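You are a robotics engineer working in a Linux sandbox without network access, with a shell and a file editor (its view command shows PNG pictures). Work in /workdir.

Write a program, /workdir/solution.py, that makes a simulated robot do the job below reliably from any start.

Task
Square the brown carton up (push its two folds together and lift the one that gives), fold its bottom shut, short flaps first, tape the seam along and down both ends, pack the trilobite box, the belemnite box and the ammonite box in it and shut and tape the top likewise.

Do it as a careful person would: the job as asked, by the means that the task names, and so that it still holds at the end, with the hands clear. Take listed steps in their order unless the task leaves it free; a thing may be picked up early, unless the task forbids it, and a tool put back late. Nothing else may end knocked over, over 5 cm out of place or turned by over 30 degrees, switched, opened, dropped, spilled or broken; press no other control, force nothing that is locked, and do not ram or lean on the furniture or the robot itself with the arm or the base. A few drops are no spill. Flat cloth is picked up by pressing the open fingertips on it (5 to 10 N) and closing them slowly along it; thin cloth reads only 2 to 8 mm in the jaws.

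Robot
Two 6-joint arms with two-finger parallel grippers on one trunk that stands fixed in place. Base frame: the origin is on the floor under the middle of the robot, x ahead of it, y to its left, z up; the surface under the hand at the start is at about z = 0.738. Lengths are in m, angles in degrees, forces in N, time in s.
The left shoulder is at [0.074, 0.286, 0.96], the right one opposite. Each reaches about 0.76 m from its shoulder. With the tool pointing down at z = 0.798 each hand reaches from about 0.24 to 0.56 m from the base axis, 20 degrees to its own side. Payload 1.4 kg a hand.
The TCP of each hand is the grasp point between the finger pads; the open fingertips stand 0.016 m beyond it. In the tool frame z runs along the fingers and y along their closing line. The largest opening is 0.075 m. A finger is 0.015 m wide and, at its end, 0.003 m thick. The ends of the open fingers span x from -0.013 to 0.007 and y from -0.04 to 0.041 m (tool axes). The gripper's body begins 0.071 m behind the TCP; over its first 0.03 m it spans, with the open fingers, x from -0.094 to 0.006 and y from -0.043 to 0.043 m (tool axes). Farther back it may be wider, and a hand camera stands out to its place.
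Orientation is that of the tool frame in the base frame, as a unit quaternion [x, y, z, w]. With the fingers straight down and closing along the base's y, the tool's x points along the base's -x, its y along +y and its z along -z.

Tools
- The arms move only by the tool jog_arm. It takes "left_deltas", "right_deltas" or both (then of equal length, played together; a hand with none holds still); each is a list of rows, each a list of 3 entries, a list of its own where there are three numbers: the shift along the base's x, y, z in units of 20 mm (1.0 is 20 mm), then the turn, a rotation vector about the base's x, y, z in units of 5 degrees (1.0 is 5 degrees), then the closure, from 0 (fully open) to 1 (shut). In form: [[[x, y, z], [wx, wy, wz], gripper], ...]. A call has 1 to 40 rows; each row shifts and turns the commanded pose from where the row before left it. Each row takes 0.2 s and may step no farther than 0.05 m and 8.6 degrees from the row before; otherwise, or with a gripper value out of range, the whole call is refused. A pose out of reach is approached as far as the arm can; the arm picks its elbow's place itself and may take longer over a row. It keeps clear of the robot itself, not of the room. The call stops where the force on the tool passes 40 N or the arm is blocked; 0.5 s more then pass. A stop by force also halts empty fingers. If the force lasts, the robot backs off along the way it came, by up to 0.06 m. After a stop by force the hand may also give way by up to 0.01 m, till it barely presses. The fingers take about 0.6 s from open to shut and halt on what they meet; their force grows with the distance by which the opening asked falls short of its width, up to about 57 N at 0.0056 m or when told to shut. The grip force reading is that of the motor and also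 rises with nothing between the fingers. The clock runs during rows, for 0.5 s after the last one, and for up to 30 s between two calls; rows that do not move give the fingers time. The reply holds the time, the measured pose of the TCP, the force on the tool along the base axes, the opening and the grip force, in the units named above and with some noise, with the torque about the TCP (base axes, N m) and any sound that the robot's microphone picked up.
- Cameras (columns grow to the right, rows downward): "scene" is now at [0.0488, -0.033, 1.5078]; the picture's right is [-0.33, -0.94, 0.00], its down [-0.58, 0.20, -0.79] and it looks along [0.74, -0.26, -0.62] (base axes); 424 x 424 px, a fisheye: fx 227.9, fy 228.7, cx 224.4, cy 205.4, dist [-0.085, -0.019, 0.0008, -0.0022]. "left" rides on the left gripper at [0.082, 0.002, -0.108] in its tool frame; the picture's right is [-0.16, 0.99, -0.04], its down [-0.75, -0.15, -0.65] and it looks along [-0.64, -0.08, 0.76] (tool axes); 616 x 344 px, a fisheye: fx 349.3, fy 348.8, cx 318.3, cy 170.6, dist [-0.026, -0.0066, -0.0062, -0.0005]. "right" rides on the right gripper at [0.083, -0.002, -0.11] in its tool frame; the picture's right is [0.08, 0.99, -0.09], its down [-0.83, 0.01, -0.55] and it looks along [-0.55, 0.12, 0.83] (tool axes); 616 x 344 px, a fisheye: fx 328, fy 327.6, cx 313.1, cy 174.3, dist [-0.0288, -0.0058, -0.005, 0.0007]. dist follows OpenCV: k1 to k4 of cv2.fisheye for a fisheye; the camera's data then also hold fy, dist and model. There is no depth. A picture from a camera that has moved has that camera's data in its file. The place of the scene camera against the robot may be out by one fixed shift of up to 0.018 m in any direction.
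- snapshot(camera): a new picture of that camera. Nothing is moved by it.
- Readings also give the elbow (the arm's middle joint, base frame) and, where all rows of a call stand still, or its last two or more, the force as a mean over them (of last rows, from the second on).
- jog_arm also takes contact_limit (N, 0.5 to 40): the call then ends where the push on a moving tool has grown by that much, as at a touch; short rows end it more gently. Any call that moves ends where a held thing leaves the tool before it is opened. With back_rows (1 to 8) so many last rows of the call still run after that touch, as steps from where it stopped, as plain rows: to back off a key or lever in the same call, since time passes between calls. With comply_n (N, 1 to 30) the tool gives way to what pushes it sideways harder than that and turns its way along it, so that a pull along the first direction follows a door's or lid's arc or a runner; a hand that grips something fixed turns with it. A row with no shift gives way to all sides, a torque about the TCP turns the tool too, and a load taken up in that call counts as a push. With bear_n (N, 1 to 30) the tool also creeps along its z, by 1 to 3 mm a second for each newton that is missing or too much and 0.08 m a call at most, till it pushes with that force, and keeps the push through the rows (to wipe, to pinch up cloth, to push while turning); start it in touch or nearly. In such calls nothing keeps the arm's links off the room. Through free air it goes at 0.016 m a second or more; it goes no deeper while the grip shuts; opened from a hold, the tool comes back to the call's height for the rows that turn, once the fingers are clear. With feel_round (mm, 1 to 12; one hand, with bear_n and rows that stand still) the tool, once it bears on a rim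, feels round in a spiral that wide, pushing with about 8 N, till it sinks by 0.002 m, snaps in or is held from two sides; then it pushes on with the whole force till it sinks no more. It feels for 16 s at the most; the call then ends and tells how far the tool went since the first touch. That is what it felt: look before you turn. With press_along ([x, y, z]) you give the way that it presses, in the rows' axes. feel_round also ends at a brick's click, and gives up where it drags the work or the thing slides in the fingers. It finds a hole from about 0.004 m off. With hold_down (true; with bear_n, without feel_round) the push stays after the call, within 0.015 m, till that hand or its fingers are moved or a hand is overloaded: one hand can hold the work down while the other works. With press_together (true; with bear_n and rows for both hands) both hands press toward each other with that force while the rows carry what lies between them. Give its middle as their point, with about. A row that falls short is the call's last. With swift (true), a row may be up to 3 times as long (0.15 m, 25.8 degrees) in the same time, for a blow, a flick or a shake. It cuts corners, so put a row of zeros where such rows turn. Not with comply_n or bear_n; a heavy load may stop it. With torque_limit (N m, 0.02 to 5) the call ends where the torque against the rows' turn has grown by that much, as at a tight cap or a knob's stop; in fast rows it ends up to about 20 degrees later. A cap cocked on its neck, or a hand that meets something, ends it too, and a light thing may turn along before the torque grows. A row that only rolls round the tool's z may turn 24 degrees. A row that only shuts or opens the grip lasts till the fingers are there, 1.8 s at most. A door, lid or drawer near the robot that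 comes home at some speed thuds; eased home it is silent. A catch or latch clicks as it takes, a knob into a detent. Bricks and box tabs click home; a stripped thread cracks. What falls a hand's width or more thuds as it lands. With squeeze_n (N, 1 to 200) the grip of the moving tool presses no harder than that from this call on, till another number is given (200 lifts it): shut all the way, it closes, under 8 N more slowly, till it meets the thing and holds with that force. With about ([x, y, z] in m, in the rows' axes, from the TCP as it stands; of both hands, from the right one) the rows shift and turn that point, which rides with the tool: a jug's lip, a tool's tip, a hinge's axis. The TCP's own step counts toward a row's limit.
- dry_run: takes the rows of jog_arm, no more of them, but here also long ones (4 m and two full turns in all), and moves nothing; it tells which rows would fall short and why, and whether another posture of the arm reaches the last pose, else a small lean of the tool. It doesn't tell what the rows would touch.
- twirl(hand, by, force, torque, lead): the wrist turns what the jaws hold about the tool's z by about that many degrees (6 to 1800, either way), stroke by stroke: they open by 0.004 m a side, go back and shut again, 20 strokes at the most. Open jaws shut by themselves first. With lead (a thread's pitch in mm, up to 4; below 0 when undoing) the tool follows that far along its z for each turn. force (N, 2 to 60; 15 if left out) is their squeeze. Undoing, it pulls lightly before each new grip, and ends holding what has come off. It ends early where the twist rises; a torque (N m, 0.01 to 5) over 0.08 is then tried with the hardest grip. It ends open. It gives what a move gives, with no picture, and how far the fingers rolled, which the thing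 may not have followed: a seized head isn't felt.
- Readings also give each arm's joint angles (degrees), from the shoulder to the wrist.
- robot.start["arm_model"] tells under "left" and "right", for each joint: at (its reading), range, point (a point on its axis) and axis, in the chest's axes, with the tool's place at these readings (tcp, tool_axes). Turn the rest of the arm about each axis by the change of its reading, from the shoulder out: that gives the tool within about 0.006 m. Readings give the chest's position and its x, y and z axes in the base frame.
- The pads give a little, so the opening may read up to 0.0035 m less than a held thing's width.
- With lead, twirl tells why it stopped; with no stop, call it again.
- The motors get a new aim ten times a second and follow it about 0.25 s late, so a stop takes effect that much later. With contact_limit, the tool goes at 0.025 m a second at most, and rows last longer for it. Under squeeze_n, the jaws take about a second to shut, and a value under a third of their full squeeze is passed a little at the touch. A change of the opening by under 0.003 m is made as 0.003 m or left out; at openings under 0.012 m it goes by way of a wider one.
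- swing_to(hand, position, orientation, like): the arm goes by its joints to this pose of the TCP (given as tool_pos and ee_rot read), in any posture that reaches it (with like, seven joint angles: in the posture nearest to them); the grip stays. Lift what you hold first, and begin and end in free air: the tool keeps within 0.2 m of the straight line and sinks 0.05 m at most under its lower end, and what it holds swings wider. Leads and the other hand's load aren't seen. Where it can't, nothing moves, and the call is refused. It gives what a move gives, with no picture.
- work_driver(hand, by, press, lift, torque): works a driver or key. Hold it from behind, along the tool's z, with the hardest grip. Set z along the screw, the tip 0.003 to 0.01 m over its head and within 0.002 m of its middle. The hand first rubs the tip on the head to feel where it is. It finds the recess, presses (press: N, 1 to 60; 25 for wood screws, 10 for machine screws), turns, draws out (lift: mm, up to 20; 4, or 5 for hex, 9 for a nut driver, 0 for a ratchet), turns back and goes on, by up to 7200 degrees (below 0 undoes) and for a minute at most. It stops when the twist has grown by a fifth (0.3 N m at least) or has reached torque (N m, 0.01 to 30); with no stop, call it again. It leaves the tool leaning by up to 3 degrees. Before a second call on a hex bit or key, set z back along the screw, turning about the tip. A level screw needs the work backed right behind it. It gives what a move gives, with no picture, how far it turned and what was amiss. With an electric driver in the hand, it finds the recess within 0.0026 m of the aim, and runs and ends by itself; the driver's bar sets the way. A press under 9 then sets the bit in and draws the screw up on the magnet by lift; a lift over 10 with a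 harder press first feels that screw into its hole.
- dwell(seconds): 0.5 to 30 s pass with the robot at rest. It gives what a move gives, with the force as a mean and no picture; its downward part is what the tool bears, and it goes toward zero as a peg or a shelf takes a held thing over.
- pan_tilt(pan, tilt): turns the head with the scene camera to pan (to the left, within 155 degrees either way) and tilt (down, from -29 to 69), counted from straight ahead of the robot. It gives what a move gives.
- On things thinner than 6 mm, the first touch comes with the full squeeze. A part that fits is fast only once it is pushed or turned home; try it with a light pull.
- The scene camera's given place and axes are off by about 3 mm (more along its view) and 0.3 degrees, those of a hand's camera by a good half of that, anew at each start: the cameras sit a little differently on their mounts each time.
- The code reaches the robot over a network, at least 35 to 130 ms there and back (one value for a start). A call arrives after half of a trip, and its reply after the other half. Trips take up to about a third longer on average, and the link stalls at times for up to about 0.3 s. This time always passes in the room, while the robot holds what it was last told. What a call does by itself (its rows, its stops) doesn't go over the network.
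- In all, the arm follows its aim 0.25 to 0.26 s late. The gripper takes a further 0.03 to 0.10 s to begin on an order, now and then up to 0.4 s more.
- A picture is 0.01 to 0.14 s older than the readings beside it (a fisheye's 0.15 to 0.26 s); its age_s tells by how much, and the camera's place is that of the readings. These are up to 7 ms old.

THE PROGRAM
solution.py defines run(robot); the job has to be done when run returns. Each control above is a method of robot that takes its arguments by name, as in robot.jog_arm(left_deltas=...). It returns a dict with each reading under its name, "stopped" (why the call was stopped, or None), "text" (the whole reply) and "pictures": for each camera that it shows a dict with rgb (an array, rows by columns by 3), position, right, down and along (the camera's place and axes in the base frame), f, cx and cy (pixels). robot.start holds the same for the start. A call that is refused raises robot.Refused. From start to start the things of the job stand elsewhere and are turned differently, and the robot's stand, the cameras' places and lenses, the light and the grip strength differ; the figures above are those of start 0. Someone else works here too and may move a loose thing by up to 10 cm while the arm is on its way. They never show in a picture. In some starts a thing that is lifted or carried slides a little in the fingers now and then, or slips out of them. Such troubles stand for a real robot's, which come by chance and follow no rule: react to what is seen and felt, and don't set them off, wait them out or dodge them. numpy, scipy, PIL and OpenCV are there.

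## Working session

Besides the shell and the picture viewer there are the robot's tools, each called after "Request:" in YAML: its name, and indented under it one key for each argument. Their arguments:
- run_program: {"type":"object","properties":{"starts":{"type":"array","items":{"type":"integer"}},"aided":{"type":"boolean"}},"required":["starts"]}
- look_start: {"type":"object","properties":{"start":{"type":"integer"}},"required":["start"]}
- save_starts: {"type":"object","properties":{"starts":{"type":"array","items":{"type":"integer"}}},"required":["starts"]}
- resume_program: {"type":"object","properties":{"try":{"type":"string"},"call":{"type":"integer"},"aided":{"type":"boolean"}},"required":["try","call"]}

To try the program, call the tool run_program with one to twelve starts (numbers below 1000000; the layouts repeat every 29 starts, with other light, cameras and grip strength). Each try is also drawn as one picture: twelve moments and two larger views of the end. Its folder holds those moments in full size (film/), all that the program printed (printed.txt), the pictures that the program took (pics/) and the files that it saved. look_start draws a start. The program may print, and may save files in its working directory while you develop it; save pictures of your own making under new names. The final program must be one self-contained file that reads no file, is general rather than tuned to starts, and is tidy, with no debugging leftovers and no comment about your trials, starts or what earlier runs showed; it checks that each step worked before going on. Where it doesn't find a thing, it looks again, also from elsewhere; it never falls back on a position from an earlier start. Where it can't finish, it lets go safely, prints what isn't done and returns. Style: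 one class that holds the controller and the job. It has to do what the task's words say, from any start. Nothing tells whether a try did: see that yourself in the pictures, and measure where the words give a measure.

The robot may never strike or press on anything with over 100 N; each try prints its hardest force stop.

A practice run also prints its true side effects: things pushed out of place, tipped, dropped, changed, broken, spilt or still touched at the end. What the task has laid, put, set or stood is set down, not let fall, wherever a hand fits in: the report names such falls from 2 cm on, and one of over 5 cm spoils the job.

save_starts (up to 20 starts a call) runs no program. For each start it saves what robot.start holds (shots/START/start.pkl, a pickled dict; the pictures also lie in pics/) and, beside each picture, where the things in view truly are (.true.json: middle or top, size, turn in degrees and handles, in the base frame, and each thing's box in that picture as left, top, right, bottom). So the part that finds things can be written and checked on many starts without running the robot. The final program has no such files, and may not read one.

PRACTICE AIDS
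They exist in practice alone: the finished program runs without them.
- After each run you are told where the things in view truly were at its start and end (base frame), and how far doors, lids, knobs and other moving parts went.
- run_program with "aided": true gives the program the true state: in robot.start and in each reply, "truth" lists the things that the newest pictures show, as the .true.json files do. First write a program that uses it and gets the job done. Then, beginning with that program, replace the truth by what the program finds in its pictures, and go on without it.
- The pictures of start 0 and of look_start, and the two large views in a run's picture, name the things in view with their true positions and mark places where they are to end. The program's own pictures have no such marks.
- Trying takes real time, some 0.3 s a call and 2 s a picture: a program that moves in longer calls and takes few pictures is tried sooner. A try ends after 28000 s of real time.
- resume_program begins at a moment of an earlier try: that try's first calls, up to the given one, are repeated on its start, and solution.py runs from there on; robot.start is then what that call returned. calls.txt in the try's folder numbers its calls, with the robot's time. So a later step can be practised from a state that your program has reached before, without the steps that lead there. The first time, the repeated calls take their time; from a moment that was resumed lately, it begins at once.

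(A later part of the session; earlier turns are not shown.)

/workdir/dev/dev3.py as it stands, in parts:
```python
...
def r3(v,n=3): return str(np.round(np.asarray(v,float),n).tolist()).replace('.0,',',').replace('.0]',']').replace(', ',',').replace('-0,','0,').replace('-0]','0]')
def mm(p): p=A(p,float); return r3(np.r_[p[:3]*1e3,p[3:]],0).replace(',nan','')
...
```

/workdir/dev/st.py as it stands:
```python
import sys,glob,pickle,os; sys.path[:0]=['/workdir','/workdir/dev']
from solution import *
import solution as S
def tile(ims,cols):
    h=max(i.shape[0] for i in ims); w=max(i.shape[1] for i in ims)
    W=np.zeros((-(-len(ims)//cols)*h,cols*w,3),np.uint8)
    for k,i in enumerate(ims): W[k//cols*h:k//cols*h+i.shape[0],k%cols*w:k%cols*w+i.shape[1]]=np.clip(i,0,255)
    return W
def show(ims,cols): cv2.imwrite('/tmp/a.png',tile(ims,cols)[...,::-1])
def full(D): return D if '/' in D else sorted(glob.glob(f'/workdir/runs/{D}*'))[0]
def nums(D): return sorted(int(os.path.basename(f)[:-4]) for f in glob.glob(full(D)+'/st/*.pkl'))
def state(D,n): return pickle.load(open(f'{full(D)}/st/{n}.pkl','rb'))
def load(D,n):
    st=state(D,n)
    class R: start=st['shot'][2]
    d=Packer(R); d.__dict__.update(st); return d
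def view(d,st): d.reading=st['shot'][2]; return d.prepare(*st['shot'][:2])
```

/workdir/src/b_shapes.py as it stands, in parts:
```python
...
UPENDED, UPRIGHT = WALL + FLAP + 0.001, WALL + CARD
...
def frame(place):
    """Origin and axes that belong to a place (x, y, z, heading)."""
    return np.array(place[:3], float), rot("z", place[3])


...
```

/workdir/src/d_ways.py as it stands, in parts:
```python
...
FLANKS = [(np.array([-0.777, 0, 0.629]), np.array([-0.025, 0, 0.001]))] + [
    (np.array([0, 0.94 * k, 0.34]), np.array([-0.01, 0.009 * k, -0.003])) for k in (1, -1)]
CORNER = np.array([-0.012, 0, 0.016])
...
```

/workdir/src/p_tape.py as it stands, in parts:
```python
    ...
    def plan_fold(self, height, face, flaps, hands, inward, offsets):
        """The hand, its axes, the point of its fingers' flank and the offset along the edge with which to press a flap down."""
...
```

```bash
cd /workdir && dev/lg '==|!|note|track \[|STOP|NEAR|reach|=' | sed -n '/== 2/,$p' | cut -c1-140
```

```text
== 2 squaring the carton up call 23
29 t62 jaws<pick_up r [352,-568,769] e[1,-1,-1] w22 NEAR {'r:gun': -18} gun=[410,-554,776,-6,0]
30 t64 take_gun<park_gun r [361,-566,790] e[3,1,-4] w22 gun=[413,-553,813,-6,1]
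31 t66 travel<put_gun r [392,-657,797] e[1,0,3] w22 gun=[436,-621,822,19,1]
32 t68 put_gun<park_gun r [386,-660,773] e[1,-1,3] w22 gun=[437,-621,782,20,1]
33 t69 let_go<put_gun r [390,-657,754] e[-1,0,0] w22 gun=[434,-618,777,20,0]
34 t70 jaws<let_go r [385,-641,757] e[-6,16,2] w65 gun=[434,-618,776,20,0]
 track [390,-241,746,-10] -> [391,-241,746,-10] q0.97 true [388,-240,754,-10,0]
38 t78 hug<shove l [411,-104,757] e[-4,-1,1] F[0,0,-5] | r [362,-377,761] e[-4,2,4] F[1,1,-8] C=[388,-240,755,-10,2]
39 t81 hug<shove l [465,-124,766] e[-1,1,-5] | r [389,-392,772] e[-4,4,1] C=[410,-250,754,-12,0]
 track [430,-260,746,-15] -> [413,-252,746,-12] q0.97 true [410,-250,754,-12,0]
 track [413,-252,746,-12] -> [413,-251,746,-12] q0.98 true [410,-250,754,-12,0]
45 t89 hug<prise l [452,-88,751] e[3,-2,4] F[-1,-3,-1] | r [372,-417,753] e[-5,1,-2] F[1,3,1] C=[408,-248,754,-13,0]
 note 0.339 0.00544 0.00706
46 t91 hug<prise l [450,-87,749] e[1,-1,2] F[-1,-3,0] | r [373,-417,755] e[-4,1,0] F[1,3,0] C=[408,-249,754,-14,0]
 note 0.339 0.00348 0.0096
47 t95 unfold<prise l [449,-87,749] e[0,-1,2] F[-1,-6,-1] | r [387,-365,859] e[-1,4,1] F[1,6,-2] C=[416,-224,807,-13,0] lw=52
 note 0.0336
48 t97 unfold<prise l [451,-84,749] e[2,2,2] F[-1,-3,-1] | r [408,-271,889] e[-1,-2,-1] F[1,4,-2] C=[426,-178,822,-14,1] lw=97 ltf=3
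! prise True 
50 t100 overbend<square_up l [458,-63,813] e[3,-1,-4] C=[426,-178,820,-14,0] lw=96 ltf=1
51 t104 travel<rest l [279,457,992] e[-2,2,2] C=[426,-177,820,-14,0]
52 t107 overbend<square_up r [426,-188,848] e[-6,-21,21] F[1,4,-14] C=[435,-136,800,-14,0] lw=135
55 t126 overbend<square_up r [404,-290,884] e[-1,0,-4] F[0,0,0] C=[422,-182,821,-14,0] lw=93
56 t128 overbend<square_up r [405,-290,949] e[0,1,0] lw=92
 track [428,-184,746,-12] -> [427,-181,746,-15] q0.97 true [422,-182,821,-14,0]
== 3 turning its bottom up call 58
60 t138 travel<stand_up l [297,-100,886] e[-4,1,-8] w41 C=[420,-190,820,-14,0] lw=85
 track [427,-181,746,-15] -> [426,-197,746,-15] q0.96 true [420,-190,820,-14,0]
63 t143 jaws<stand_up l [346,-116,912] e[5,-4,16] w3 C=[420,-192,822,-15,2] bbf=-12 lw=82 ftf=2
64 t146 stand_up l [349,-155,971] e[-4,1,-10] w3 C=[411,-207,857,-2,19] bbf=-9 ftf=1
 # 65 scene stand_up C=[411,-206,856,-2,19]
66 t152 stand_up l [480,-133,978] e[4,0,13] w3 C=[436,-198,873,20,82] lbf=-1 bbf=-4 lw=75 ftf=4
67 t153 jaws<stand_up l [481,-132,969] e[5,1,4] w30 C=[439,-196,864,22,90] bbf=0 ftf=2
68 t154 stand_up l [485,-146,1008] e[4,2,-3] w30 C=[438,-196,864,22,90]
 note 0.8039304 0.86607057 [0.45,-0.194,0.746,18]
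== 4 folding the bottom call 71
 track [450,-194,746,18] -> [450,-198,746,18] q0.87 true [438,-196,864,22,90]
74 t166 hug<shove l [416,-96,836] e[-2,3,1] F[1,-4,-1] | r [480,-298,830] e[-2,-1,-6] F[-1,3,1] C=[439,-196,864,24,90] lw=72 ftf=1
75 t168 hug<shove l [431,-89,826] e[2,3,-9] | r [453,-328,838] e[2,0,2] C=[432,-209,864,24,90] lw=68
 track [440,-210,746,5] -> [437,-198,746,23] q0.85 true [432,-209,864,24,90]
 track [437,-198,746,23] -> [447,-221,746,25] q0.82 true [432,-209,864,24,90]
79 t173 hug<shove l [400,-124,837] e[-4,4,1] F[2,-4,-1] | r [488,-316,830] e[-3,0,-6] F[-2,2,1] C=[433,-219,864,28,90] lw=74
80 t175 hug<shove l [429,-88,821] e[-1,4,-14] | r [453,-330,837] e[2,-2,1] C=[430,-202,864,7,90]
 track [440,-210,746,5] -> [439,-193,746,10] q0.90 true [430,-202,864,7,90]
83 t183 travel<reach_flap r [409,-63,995] e[-5,1,-4] NEAR {'r:carton': -3} C=[440,-140,864,20,90] lw=75
 # 84 scene track<reach_flap 
 track [439,-193,746,10] -> [445,-130,746,21] q0.87 true [440,-140,864,20,90]
85 t185 travel<reach_flap r [394,-5,994] e[-3,4,-1] 
 # 86 scene track<reach_flap 
 track [445,-130,746,21] -> [442,-124,746,20] q0.95 true [440,-140,864,20,90]
87 t186 reach_flap<crease_short r [404,-25,982] e[-2,0,0] 
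88 t189 crease_short<fold_flaps r [418,-85,948] e[-10,3,11] F[3,1,-9] C=[444,-144,864,19,90] fbf=-5 lbf=40 lw=80 ftf=0 btf=3
89 t191 crease_short<fold_flaps r [420,-73,900] e[-4,4,8] F[1,1,-9] C=[445,-163,864,17,90] fbf=-2 lbf=62 lw=86 ftf=-1 btf=2
90 t193 crease_short<fold_flaps r [429,-72,1010] e[5,4,3] C=[454,-180,864,17,90] fbf=-1 lbf=30
91 t198 travel<reach_flap r [481,-240,987] e[-5,0,-5] 
 # 92 scene track<reach_flap 
 track [442,-124,746,20] -> [458,-182,746,17] q0.96 true [454,-180,864,17,90]
93 t199 travel<reach_flap r [495,-302,992] e[-2,-2,0] 
 # 94 scene track<reach_flap 
 track [458,-182,746,17] -> [460,-182,746,17] q0.96 true [454,-180,864,17,90]
95 t200 reach_flap<crease_short r [488,-283,978] e[-2,0,-4] 
96 t203 crease_short<fold_flaps r [469,-230,938] e[-1,-11,1] F[0,3,-6] C=[450,-176,864,17,90] lw=87 ftf=1 btf=0 rbf=50
97 t205 crease_short<fold_flaps r [478,-231,884] e[-7,-5,-8] F[0,1,-5] C=[450,-175,864,16,90] bbf=-1 lw=88 rbf=126
98 t207 crease_short<fold_flaps r [490,-223,1012] e[5,3,5] C=[457,-178,864,18,90] lw=87 rbf=64
 track [460,-182,746,17] -> [464,-180,746,18] q0.97 true [457,-178,864,18,90]
101 t215 fold_flaps r [435,-145,887] e[-2,-8,-6] F[1,2,-5] C=[452,-158,864,18,90] lbf=99 ftf=0 btf=2 rbf=88
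103 t220 travel<reach_flap l [517,-103,1000] e[-5,-3,-7] lbf=101 rbf=95
104 t220 reach_flap<crease_long l [506,-84,981] e[-5,-4,-4] 
105 t223 crease_long<fold_flaps l [462,-96,960] e[-5,-1,-5] F[-2,0,-11] lbf=102 bbf=22 ftf=1 btf=1 rbf=97
106 t225 crease_long<fold_flaps r [439,-132,997] e[4,-2,-1] lbf=76 rbf=88
107 t228 travel<rest r [279,-453,992] e[-2,2,2] bbf=23
108 t230 crease_long<fold_flaps l [462,-100,961] e[23,4,46] F[1,-6,-13] ftf=0
109 t233 crease_long<fold_flaps l [470,-95,1020] e[5,0,6] lbf=59 bbf=8 rbf=87
110 t235 travel<reach_flap l [391,-184,1006] e[-5,-3,0] 
 # 111 scene track<reach_flap 
 track [464,-180,746,18] -> [456,-159,746,17] q0.61 true [452,-158,864,18,90]
112 t236 travel<reach_flap l [388,-156,1003] e[1,1,-3] 
 # 113 scene track<reach_flap 
 track [456,-159,746,17] -> [456,-161,746,18] q0.79 true [452,-158,864,18,90]
114 t238 reach_flap<crease_long l [370,-145,986] e[-1,1,1] 
115 t240 crease_long<fold_flaps l [417,-137,974] e[1,-5,9] F[0,3,-11] C=[480,-158,864,16,90] fbf=6 bbf=5 lw=90 ftf=-7 btf=5 rbf=64
116 t242 crease_long<fold_flaps l [448,-143,970] e[4,-20,56] F[3,0,-13] C=[511,-163,863,15,90] ftf=-10 btf=9
117 t245 crease_long<fold_flaps l [419,-134,1021] e[2,-3,8] C=[493,-153,864,14,90] fbf=1 bbf=6 ftf=0 btf=1
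== 5 taping the bottom call 119
 # 121 right find_gun<take_gun C=[nan,14,90]
125 t258 jaws<pick_up r [397,-653,769] e[-1,0,-1] w22 NEAR {'r:gun': -21} gun=[433,-618,776,20,0]
126 t260 take_gun<lay_strip r [396,-652,788] e[0,1,-6] w22 gun=[434,-617,812,20,0]
127 t269 travel<lay_strip r [537,-343,1086] e[0,2,-1] w22 C=[493,-153,864,14,90] gun=[520,-367,1051,30,91]
 # 128 scene track<lay_strip gun=[521,-367,1051,23,92]
 track [456,-161,746,18] -> [497,-155,746,15] q0.84 true [493,-153,864,14,90]
129 t272 travel<lay_strip l [475,-88,973] e[-4,-1,-4] w66 gun=[521,-367,1053,11,92]
130 t275 lay_strip<tape l [479,-81,912] e[-1,7,0] F[0,0,0] w66 STOP row 10 (left hand): the force on the tool passed its limit at 40 N (the 
131 t277 roll<lay_strip r [503,-272,834] e[-27,9,-21] w22 C=[491,-153,864,14,90] lbf=92 btf=2 gun=[530,-325,971,144,86]
132 t278 settle<lay_strip r [510,-270,839] e[-21,11,-17] w22 gun=[533,-323,976,133,88]
133 t278 settle<lay_strip r [513,-271,844] e[-17,10,-12] w22 gun=[533,-322,981,128,89]
134 t279 settle<lay_strip r [515,-279,843] e[-15,2,-13] w22 gun=[534,-324,983,135,89]
 # 135 scene lay_strip<tape gun=[534,-324,983,136,89]
136 t283 roll<lay_strip r [473,-208,887] e[-54,59,-20] F[2,1,1] w22 C=[457,-81,886,2,90] lbf=94 lw=91 ltf=9 btf=1 tri=[297,36,773,92,0] bel=
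137 t286 roll<lay_strip r [496,-217,919] e[-21,14,-16] w22 C=[456,-82,887,2,90] ltf=7 gun=[515,-259,1063,-165,88]
138 t287 settle<lay_strip r [500,-228,923] e[-17,4,-13] w22 gun=[515,-264,1068,-101,89]
139 t288 settle<lay_strip r [501,-227,923] e[-16,4,-13] w22 gun=[516,-263,1069,-92,89]
140 t288 settle<lay_strip r [503,-228,925] e[-14,4,-11] w22 tri=[297,36,773,93,0] gun=[517,-261,1071,-82,90]
141 t290 roll<lay_strip r [440,-234,838] e[-78,-3,-86] F[-2,-3,6] w22 bel=[460,48,773,-98,0] gun=[492,-267,974,-167,74]
143 t292 roll<lay_strip r [419,-166,838] e[-73,-31,-86] F[-1,0,5] w22 C=[454,-39,866,9,89] lbf=87 bbf=6 lw=93 ltf=6 rbf=45 tri=[278,86,773,1
144 t295 roll<lay_strip r [488,-174,1021] e[-17,10,-17] w22 C=[453,-48,864,6,90] lw=92 ltf=1 gun=[500,-212,1165,-124,89]
145 t296 lay_strip<tape l [464,-75,884] e[-15,12,-27] F[2,-2,-1] w66 C=[450,-48,864,6,90] lbf=90 bbf=7 lw=93 ftf=1 ltf=2 rbf=48 gun=[498,-21
146 t297 lay_strip<tape l [469,-83,951] e[-10,4,-11] w66 C=[448,-58,866,8,90] lbf=81 bbf=6 lw=92 ltf=1 rbf=49
 # 147 left lay_strip<tape C=[449,-60,864,8,90]
148 t301 travel<rest l [314,357,978] e[-11,10,-12] w66 C=[479,-42,864,14,90] lbf=74 lw=91 gun=[498,-211,1158,-152,88]
149 t309 travel<put_gun r [397,-653,767] e[-3,1,-26] w22 C=[476,-43,945,14,90] gun=[437,-623,798,15,6]
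150 t311 put_gun<lay_strip r [402,-659,764] e[1,-5,-6] w22 gun=[443,-629,780,14,6]
152 t313 jaws<let_go r [405,-658,749] e[5,-3,-4] w65 gun=[450,-639,776,20,0]
153 t314 put_gun<lay_strip r [400,-659,818] e[1,-5,-25] w65 gun=[448,-638,776,18,0]
! lay_strip (None None None True) 0.6s
154 t319 travel<flank l [444,-12,866] e[-16,4,-15] | r [532,-295,868] e[-2,-2,-13] C=[488,-107,864,18,90]
 track [497,-155,746,-165] -> [497,-112,746,-162] q0.79 true [488,-107,864,18,90]
156 t321 travel<flank l [438,33,861] e[-13,9,-20] | r [540,-248,868] e[-2,0,-12] C=[489,-109,864,18,90]
 track [497,-112,746,-162] -> [497,-111,746,-162] q0.80 true [489,-109,864,18,90]
158 t323 hug<shove l [449,-9,845] e[-15,4,-11] F[3,-2,-2] | r [520,-209,825] e[-9,0,-30] F[13,6,1] C=[487,-104,864,17,90]
159 t327 hug<shove l [348,-98,835] e[-15,8,-20] | r [560,-233,830] e[-4,0,-25] right hand out of reach,:row 14 (row 14: joint 4 at its end (
 # 160 scene track<shove rtf=1
 track [463,-170,746,-122] -> [464,-149,746,-124] q0.90 true [454,-149,864,57,90]
161 t332 travel<flank l [530,-59,894] e[2,-3,13] | r [406,-247,902] e[7,-4,21] NEAR {'r:MARGIN': -6} C=[392,-115,864,35,90]
 track [464,-149,746,-124] -> [427,-112,746,-68] q0.81 true [392,-115,864,35,90]
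163 t335 travel<flank l [402,-28,976] e[17,-21,95] | r [460,-219,874] e[-10,-1,-7] C=[388,-120,864,35,90] ftf=3 btf=-4
 track [427,-112,746,-68] -> [431,-120,746,-60] q0.78 true [388,-120,864,35,90]
165 t338 hug<shove l [410,-80,975] e[16,-23,120] F[4,-13,-18] | r [487,-220,846] e[20,-37,-10] F[-2,11,-2] C=[391,-156,864,34,90] lbf=68 bbf
166 t342 hug<shove l [393,-207,979] e[35,-31,123] | r [513,-258,843] e[-9,-15,-13] C=[384,-256,864,72,90] fbf=2 lbf=64 ftf=1 btf=0
 track [440,-210,746,-22] -> [393,-256,746,-42] q0.71 true [384,-256,864,72,90]
168 t346 travel<flank l [490,-153,894] e[2,-3,14] | r [287,-365,871] e[-10,-2,-9] C=[286,-230,864,31,90] fbf=1
 # 169 scene track<flank btf=1
 track [393,-256,746,-42] -> [285,-229,746,-37] q0.73 true [286,-230,864,31,90]
 track [285,-229,746,-37] -> [287,-231,746,-38] q0.72 true [286,-230,864,31,90]
172 t350 hug<shove l [364,-132,883] e[13,18,28] F[0,0,0] | r [193,-338,866] e[-29,-27,11] F[0,0,0] right hand out of reach,:row 2 (row 2: th
173 t351 hug<shove l [352,-143,865] e[-77,-51,10] | r [193,-339,866] e[-257,-11,10] right hand out of reach,:row 1 (row 1: the arm would mee
 track [440,-210,746,5] -> [298,-216,746,22] q0.81 true [286,-230,864,31,90]
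175 t354 travel<flank l [244,-78,865] e[-1,5,-16] | r [357,-348,879] e[6,1,-1] NEAR {'l:carton': -3} C=[280,-231,864,33,90]
 track [298,-216,746,22] -> [290,-229,746,31] q0.81 true [280,-231,864,33,90]
177 t357 hug<shove l [236,-136,844] e[0,4,-12] F[2,0,3] | r [347,-317,853] e[5,0,-3] F[-5,1,2] C=[277,-230,864,33,90]
178 t361 hug<shove l [430,-89,834] e[0,3,-22] | r [455,-329,855] e[5,-1,-1] C=[432,-202,864,1,90]
 track [440,-210,746,5] -> [440,-205,746,5] q0.90 true [432,-202,864,1,90]
181 t369 travel<take_gun r [400,-653,843] e[1,1,0] w67 C=[nan,2,90]
186 t374 jaws<pick_up r [405,-675,767] e[-4,-4,-2] w22 NEAR {'r:gun': -21}
187 t376 take_gun<lay_strip r [403,-673,787] e[-4,-1,-6] w22 gun=[448,-637,813,18,0]
188 t384 travel<lay_strip r [482,-398,1084] e[3,4,-2] w22 C=[433,-200,864,2,90] gun=[459,-419,1041,19,91]
 # 189 scene track<lay_strip gun=[459,-419,1043,7,92]
 track [440,-205,746,5] -> [442,-205,746,6] q0.90 true [433,-200,864,2,90]
190 t388 travel<lay_strip l [431,-134,964] e[-4,1,-12] w66 gun=[460,-420,1046,-8,92]
191 t390 lay_strip<tape l [434,-123,886] e[-1,12,-26] F[-4,2,-15] w66 C=[432,-198,863,3,90] fbf=-3 lbf=127 bbf=6 lw=92 ftf=-3 btf=7 gun=[460
192 t392 roll<lay_strip r [458,-329,852] e[2,6,-3] w22 ftf=-4 gun=[463,-377,989,3,91]
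193 t393 settle<lay_strip r [460,-333,854] e[4,2,-2] w22 gun=[463,-378,990,-3,92]
194 t393 settle<lay_strip r [461,-334,860] e[5,1,4] w22 gun=[461,-378,996,-9,93]
195 t394 settle<lay_strip r [457,-333,856] e[1,1,1] w22 gun=[459,-379,993,-6,92]
 # 196 scene lay_strip<tape gun=[459,-378,993,-6,92]
197 t397 roll<lay_strip r [457,-304,905] e[2,16,-3] F[-8,3,4] w22 C=[434,-194,866,3,90] fbf=-4 lbf=128 bbf=7 lw=93 btf=9 gun=[459,-359,1041,
198 t400 roll<lay_strip r [462,-278,946] e[11,6,11] w22 C=[434,-197,863,3,90] lbf=126 rbf=50 gun=[456,-312,1088,-43,94]
199 t401 settle<lay_strip r [456,-285,940] e[6,-1,4] w22 rbf=51 gun=[453,-317,1082,-57,93]
200 t402 settle<lay_strip r [454,-286,938] e[4,-2,3] w22 rbf=53 gun=[452,-317,1081,-60,93]
201 t403 settle<lay_strip r [454,-284,938] e[3,0,3] w22 rbf=55 gun=[452,-315,1081,-59,93]
202 t404 roll<lay_strip r [455,-291,921] e[4,-7,-2] F[-3,0,-5] w22 rbf=78 gun=[455,-320,1068,-64,92]
204 t406 roll<lay_strip r [402,-184,870] e[-38,1,-54] F[-4,-2,3] w22 C=[436,-196,863,3,90] lw=92 ftf=-3 btf=10 rbf=86 gun=[427,-209,1010,-13
205 t409 roll<lay_strip r [461,-234,1043] e[16,1,5] w22 rbf=64 gun=[452,-265,1184,-43,94]
206 t411 lay_strip<tape l [434,-140,904] e[-1,-5,-8] F[-3,6,2] w66 C=[426,-196,864,4,90] fbf=-1 lbf=110 ftf=0 btf=2 gun=[451,-263,1181,-49,9
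207 t412 lay_strip<tape l [435,-141,956] e[0,-6,-5] w66 lbf=79 lw=91 gun=[451,-263,1181,-48,93]
210 t424 travel<put_gun r [401,-654,795] e[1,0,2] w22 C=[nan,4,90] gun=[445,-617,821,20,1]
211 t426 put_gun<lay_strip r [402,-653,773] e[1,0,3] w22 gun=[446,-618,783,20,1]
212 t427 let_go<put_gun r [400,-655,752] e[0,-1,-2] w22 gun=[444,-618,777,19,1]
213 t429 jaws<let_go r [400,-654,752] e[1,0,-2] w65 gun=[444,-618,776,19,0]
! lay_strip (None None None True) 0.5s
```

```bash
cd /workdir
cat > /tmp/t1.py <<'EOF'
from st import *
d=load('068',102); K=frame(d.carton)[1]
for face,fl,how in(('far',[90,90,0,0],(['left'],15,(0.04,0.06,0.08))),('near',[90,90,0,45],(['left'],5,(0,.04))),('left',[0]*4,(['right'],25,[0])),('right',[60,0,0,0],(['right'],25,[0]))):
    e,h,R,pt,off=d.plan_fold(UPENDED,face,fl,*how); n=[o for o,p in FLANKS if p is pt][0]
    print(face,round(e,2),'z',r3(R[:,2]@K,2),'x',r3(R[:,0]@K,2),'n',r3(R@n@K,2),mm(pt),mm(off),'corner',mm(R@(CORNER-pt)@K))
EOF
dev/py /tmp/t1.py; cat dev/exp038.py | cut -c1-200 | head -n 50; sed -E 's/ q\[[^]]*\]//g' runs/038*/log.txt | cut -c1-130 | head -n 30
```

```text
far 1.0 z [0.47,-0.76,-0.44] x [-0.87,-0.49,-0.08] n [0.01,0.13,-0.99] [-10,9,-3] [0,80,0] corner [12,-17,0]
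near 0.02 z [0.6,-0.73,-0.31] x [-0.8,-0.57,-0.21] n [0.18,0.1,-0.98] [-10,9,-3] [0,40,0] corner [13,-16,3]
left 0.59 z [0.09,0.4,-0.91] x [0.04,0.92,0.4] n [0.03,-0.46,-0.89] [-25,0,1] [0,0,0] corner [2,18,-8]
right 0.69 z [0.45,-0.46,-0.77] x [-0.89,-0.29,-0.34] n [0.09,0.63,-0.77] [-10,9,-3] [0,0,0] corner [11,-16,-9]
def run(robot):
    d=Dev(robot,'036',99); l,r='left','right'; d.strict=False
    c,K=d.top()
    R=K@rot('y',-3)@rot('x',32)@rot('z',-90)@DOWN; tip=A([-.012,0,.016])
    P=lambda a:flap_point(c,K,Y,a,.052,.004)[0]-.012*K[:,0]
    d.swing(r,P(58)+.09*Z,R,tip); d.move(r,(P(58)+.015*Z,R),*[(P(a),R,-(a-50)/10*Z) for a in range(64,107,6)],point=tip,step=.015); d.see('shorts','scene',r)
    h,k,R,O=plan_fold(d,c,K,3,[90,90,0,0],(l,),15,25,(.04,.06,.08),(0,38,85)); ck=FLANKS[k][1]; N=K@X
    P=lambda a:flap_point(c,K,X,a,.07,.003)[0]+O
    d.swing(h,P(0)+.045*Z+.03*Y,R,ck); d.move(h,(P(0)+.008*Z+.003*N,R),point=ck,step=.01); d.see('pre',h)
    d.move(h,*[(P(a),R,-10*Z-1.5*N) for a in (8,15,22,30,38)],point=ck); d.see(38,'scene',h)
    d.nudge(r,.1*Z,step=.015); d.nudge(r,[-.06,-.15,.02]); d.see('out')
    d.move(h,*[(P(a),R,-7*Z) for a in range(45,91,7)],point=ck); d.see(90,'scene',h)
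    d.move(h,*[(P(a),R) for a in range(80,35,-10)],(P(40)+.05*Z,R),point=ck); d.see('rel')
    d.mark()
    c,K=d.top(); h,k,R,O=plan_fold(d,c,K,2,[90,90,0,45],(l,),5,25,(0,.04),(0,38,85)); ck=FLANKS[k][1]; N=K@-X
    P=lambda a:flap_point(c,K,-X,a,.07,.003)[0]+O
    d.swing(h,P(0)+.045*Z,R,ck); d.move(h,(P(0)+.008*Z+.003*N,R),point=ck,step=.01)
    d.move(h,*[(P(a),R,-10*Z-1.5*N) for a in (8,15,22,30,38)],*[(P(a),R,-7*Z) for a in range(45,91,7)],point=ck); d.see(90,'scene',h)
    d.move(h,*[(P(a),R) for a in range(80,35,-10)],(P(40)+.05*Z,R),point=ck); d.see('rel')
    d.mark(); d.done()
100 t115 r [493,-133,1022] e[0,-3,-5] F[5,2,2] w0  btf=1
101 t118 r [487,-143,887] e[-5,-5,-8] F[0,1,6] w0  lbf=106 rbf=92
  # 103 shorts 
! 3 ('left', 1) [0.31,3.55,0.08] [0.45,-0.78,-0.44] [-0.78,-0.58,0.23]
104 t122 l [576,-82,1023] e[-3,0,-2] F[-8,4,-3] w0  lbf=107
105 t124 l [578,-113,985] e[-4,-1,-2] F[-8,4,-1] w0 
  # 106 pre 
107 t126 l [528,-109,952] e[-7,0,-14] F[4,-1,10] w0  C=[432,-185,864,-93,90] lbf=110 bbf=49 lw=90 ftf=0 btf=2 rbf=96
  # 109 38  C=[433,-185,864,-93,90]
110 t128 r [493,-131,999] e[1,0,-1] F[-1,0,-2] w0  C=[436,-185,865,-89,90] fbf=-1 lbf=88 bbf=73 lw=89 ftf=2 btf=1 rbf=89
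111 t130 r [437,-285,1016] e[4,-4,-4] F[-3,1,-2] w0 MARGIN-0  bbf=74
  # 112 out 
113 t133 l [510,-104,912] e[4,4,-4] F[0,2,9] w0  C=[432,-184,864,-89,90] lbf=90 bbf=90 btf=0 rbf=90
  # 115 90 
116 t135 l [537,-108,1011] e[4,2,-4] F[-1,0,-2] w0  C=[427,-188,864,-88,90] lbf=85 bbf=45 rbf=87
  # 117 rel 
MARK  118
! 2 ('left', 2) [0.62,17.75,0] [0.61,-0.56,-0.56] [0.69,0.72,0.04]
119 t145 l [425,-191,1017] e[-1,-1,-8] F[1,0,-2] w0 
120 t146 l [423,-188,985] e[0,2,-2] F[0,1,1] w0 
121 t150 l [497,-183,908] e[-2,4,-8] F[-2,1,9] w0  C=[428,-185,864,-88,90] fbf=90 lbf=90 lw=90 ftf=-1 btf=4 rbf=90
  # 123 90  C=[428,-186,864,-88,90]
124 t153 l [475,-191,1017] e[4,-3,2] F[-1,1,-1] w0  C=[434,-191,864,-88,90] fbf=46 lbf=87 ftf=0 btf=2 rbf=86
  # 125 rel 
MARK  126
```

```bash
cd /workdir; ls; wc -l src/* dev/*.py
```

```text
dev
pics
runs
shots
solution.py
src
start0
   140 src/a_head.py
   116 src/b_shapes.py
   177 src/c_sight.py
    35 src/d_ways.py
   221 src/m_motion.py
   227 src/n_look.py
   258 src/o_carton.py
   213 src/p_tape.py
   138 src/q_pack.py
   157 dev/base.py
    11 dev/crop.py
     7 dev/data.py
   125 dev/dev2.py
    83 dev/dev3.py
     7 dev/ed.py
    20 dev/exp038.py
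    23 dev/fake.py
    30 dev/ident.py
    29 dev/kin.py
    18 dev/lay.py
    15 dev/mont.py
    55 dev/plan.py
    11 dev/show.py
    17 dev/st.py
    10 dev/t_hub.py
    33 dev/t_stock.py
    20 dev/viz.py
    21 dev/vt.py
  2217 total
```

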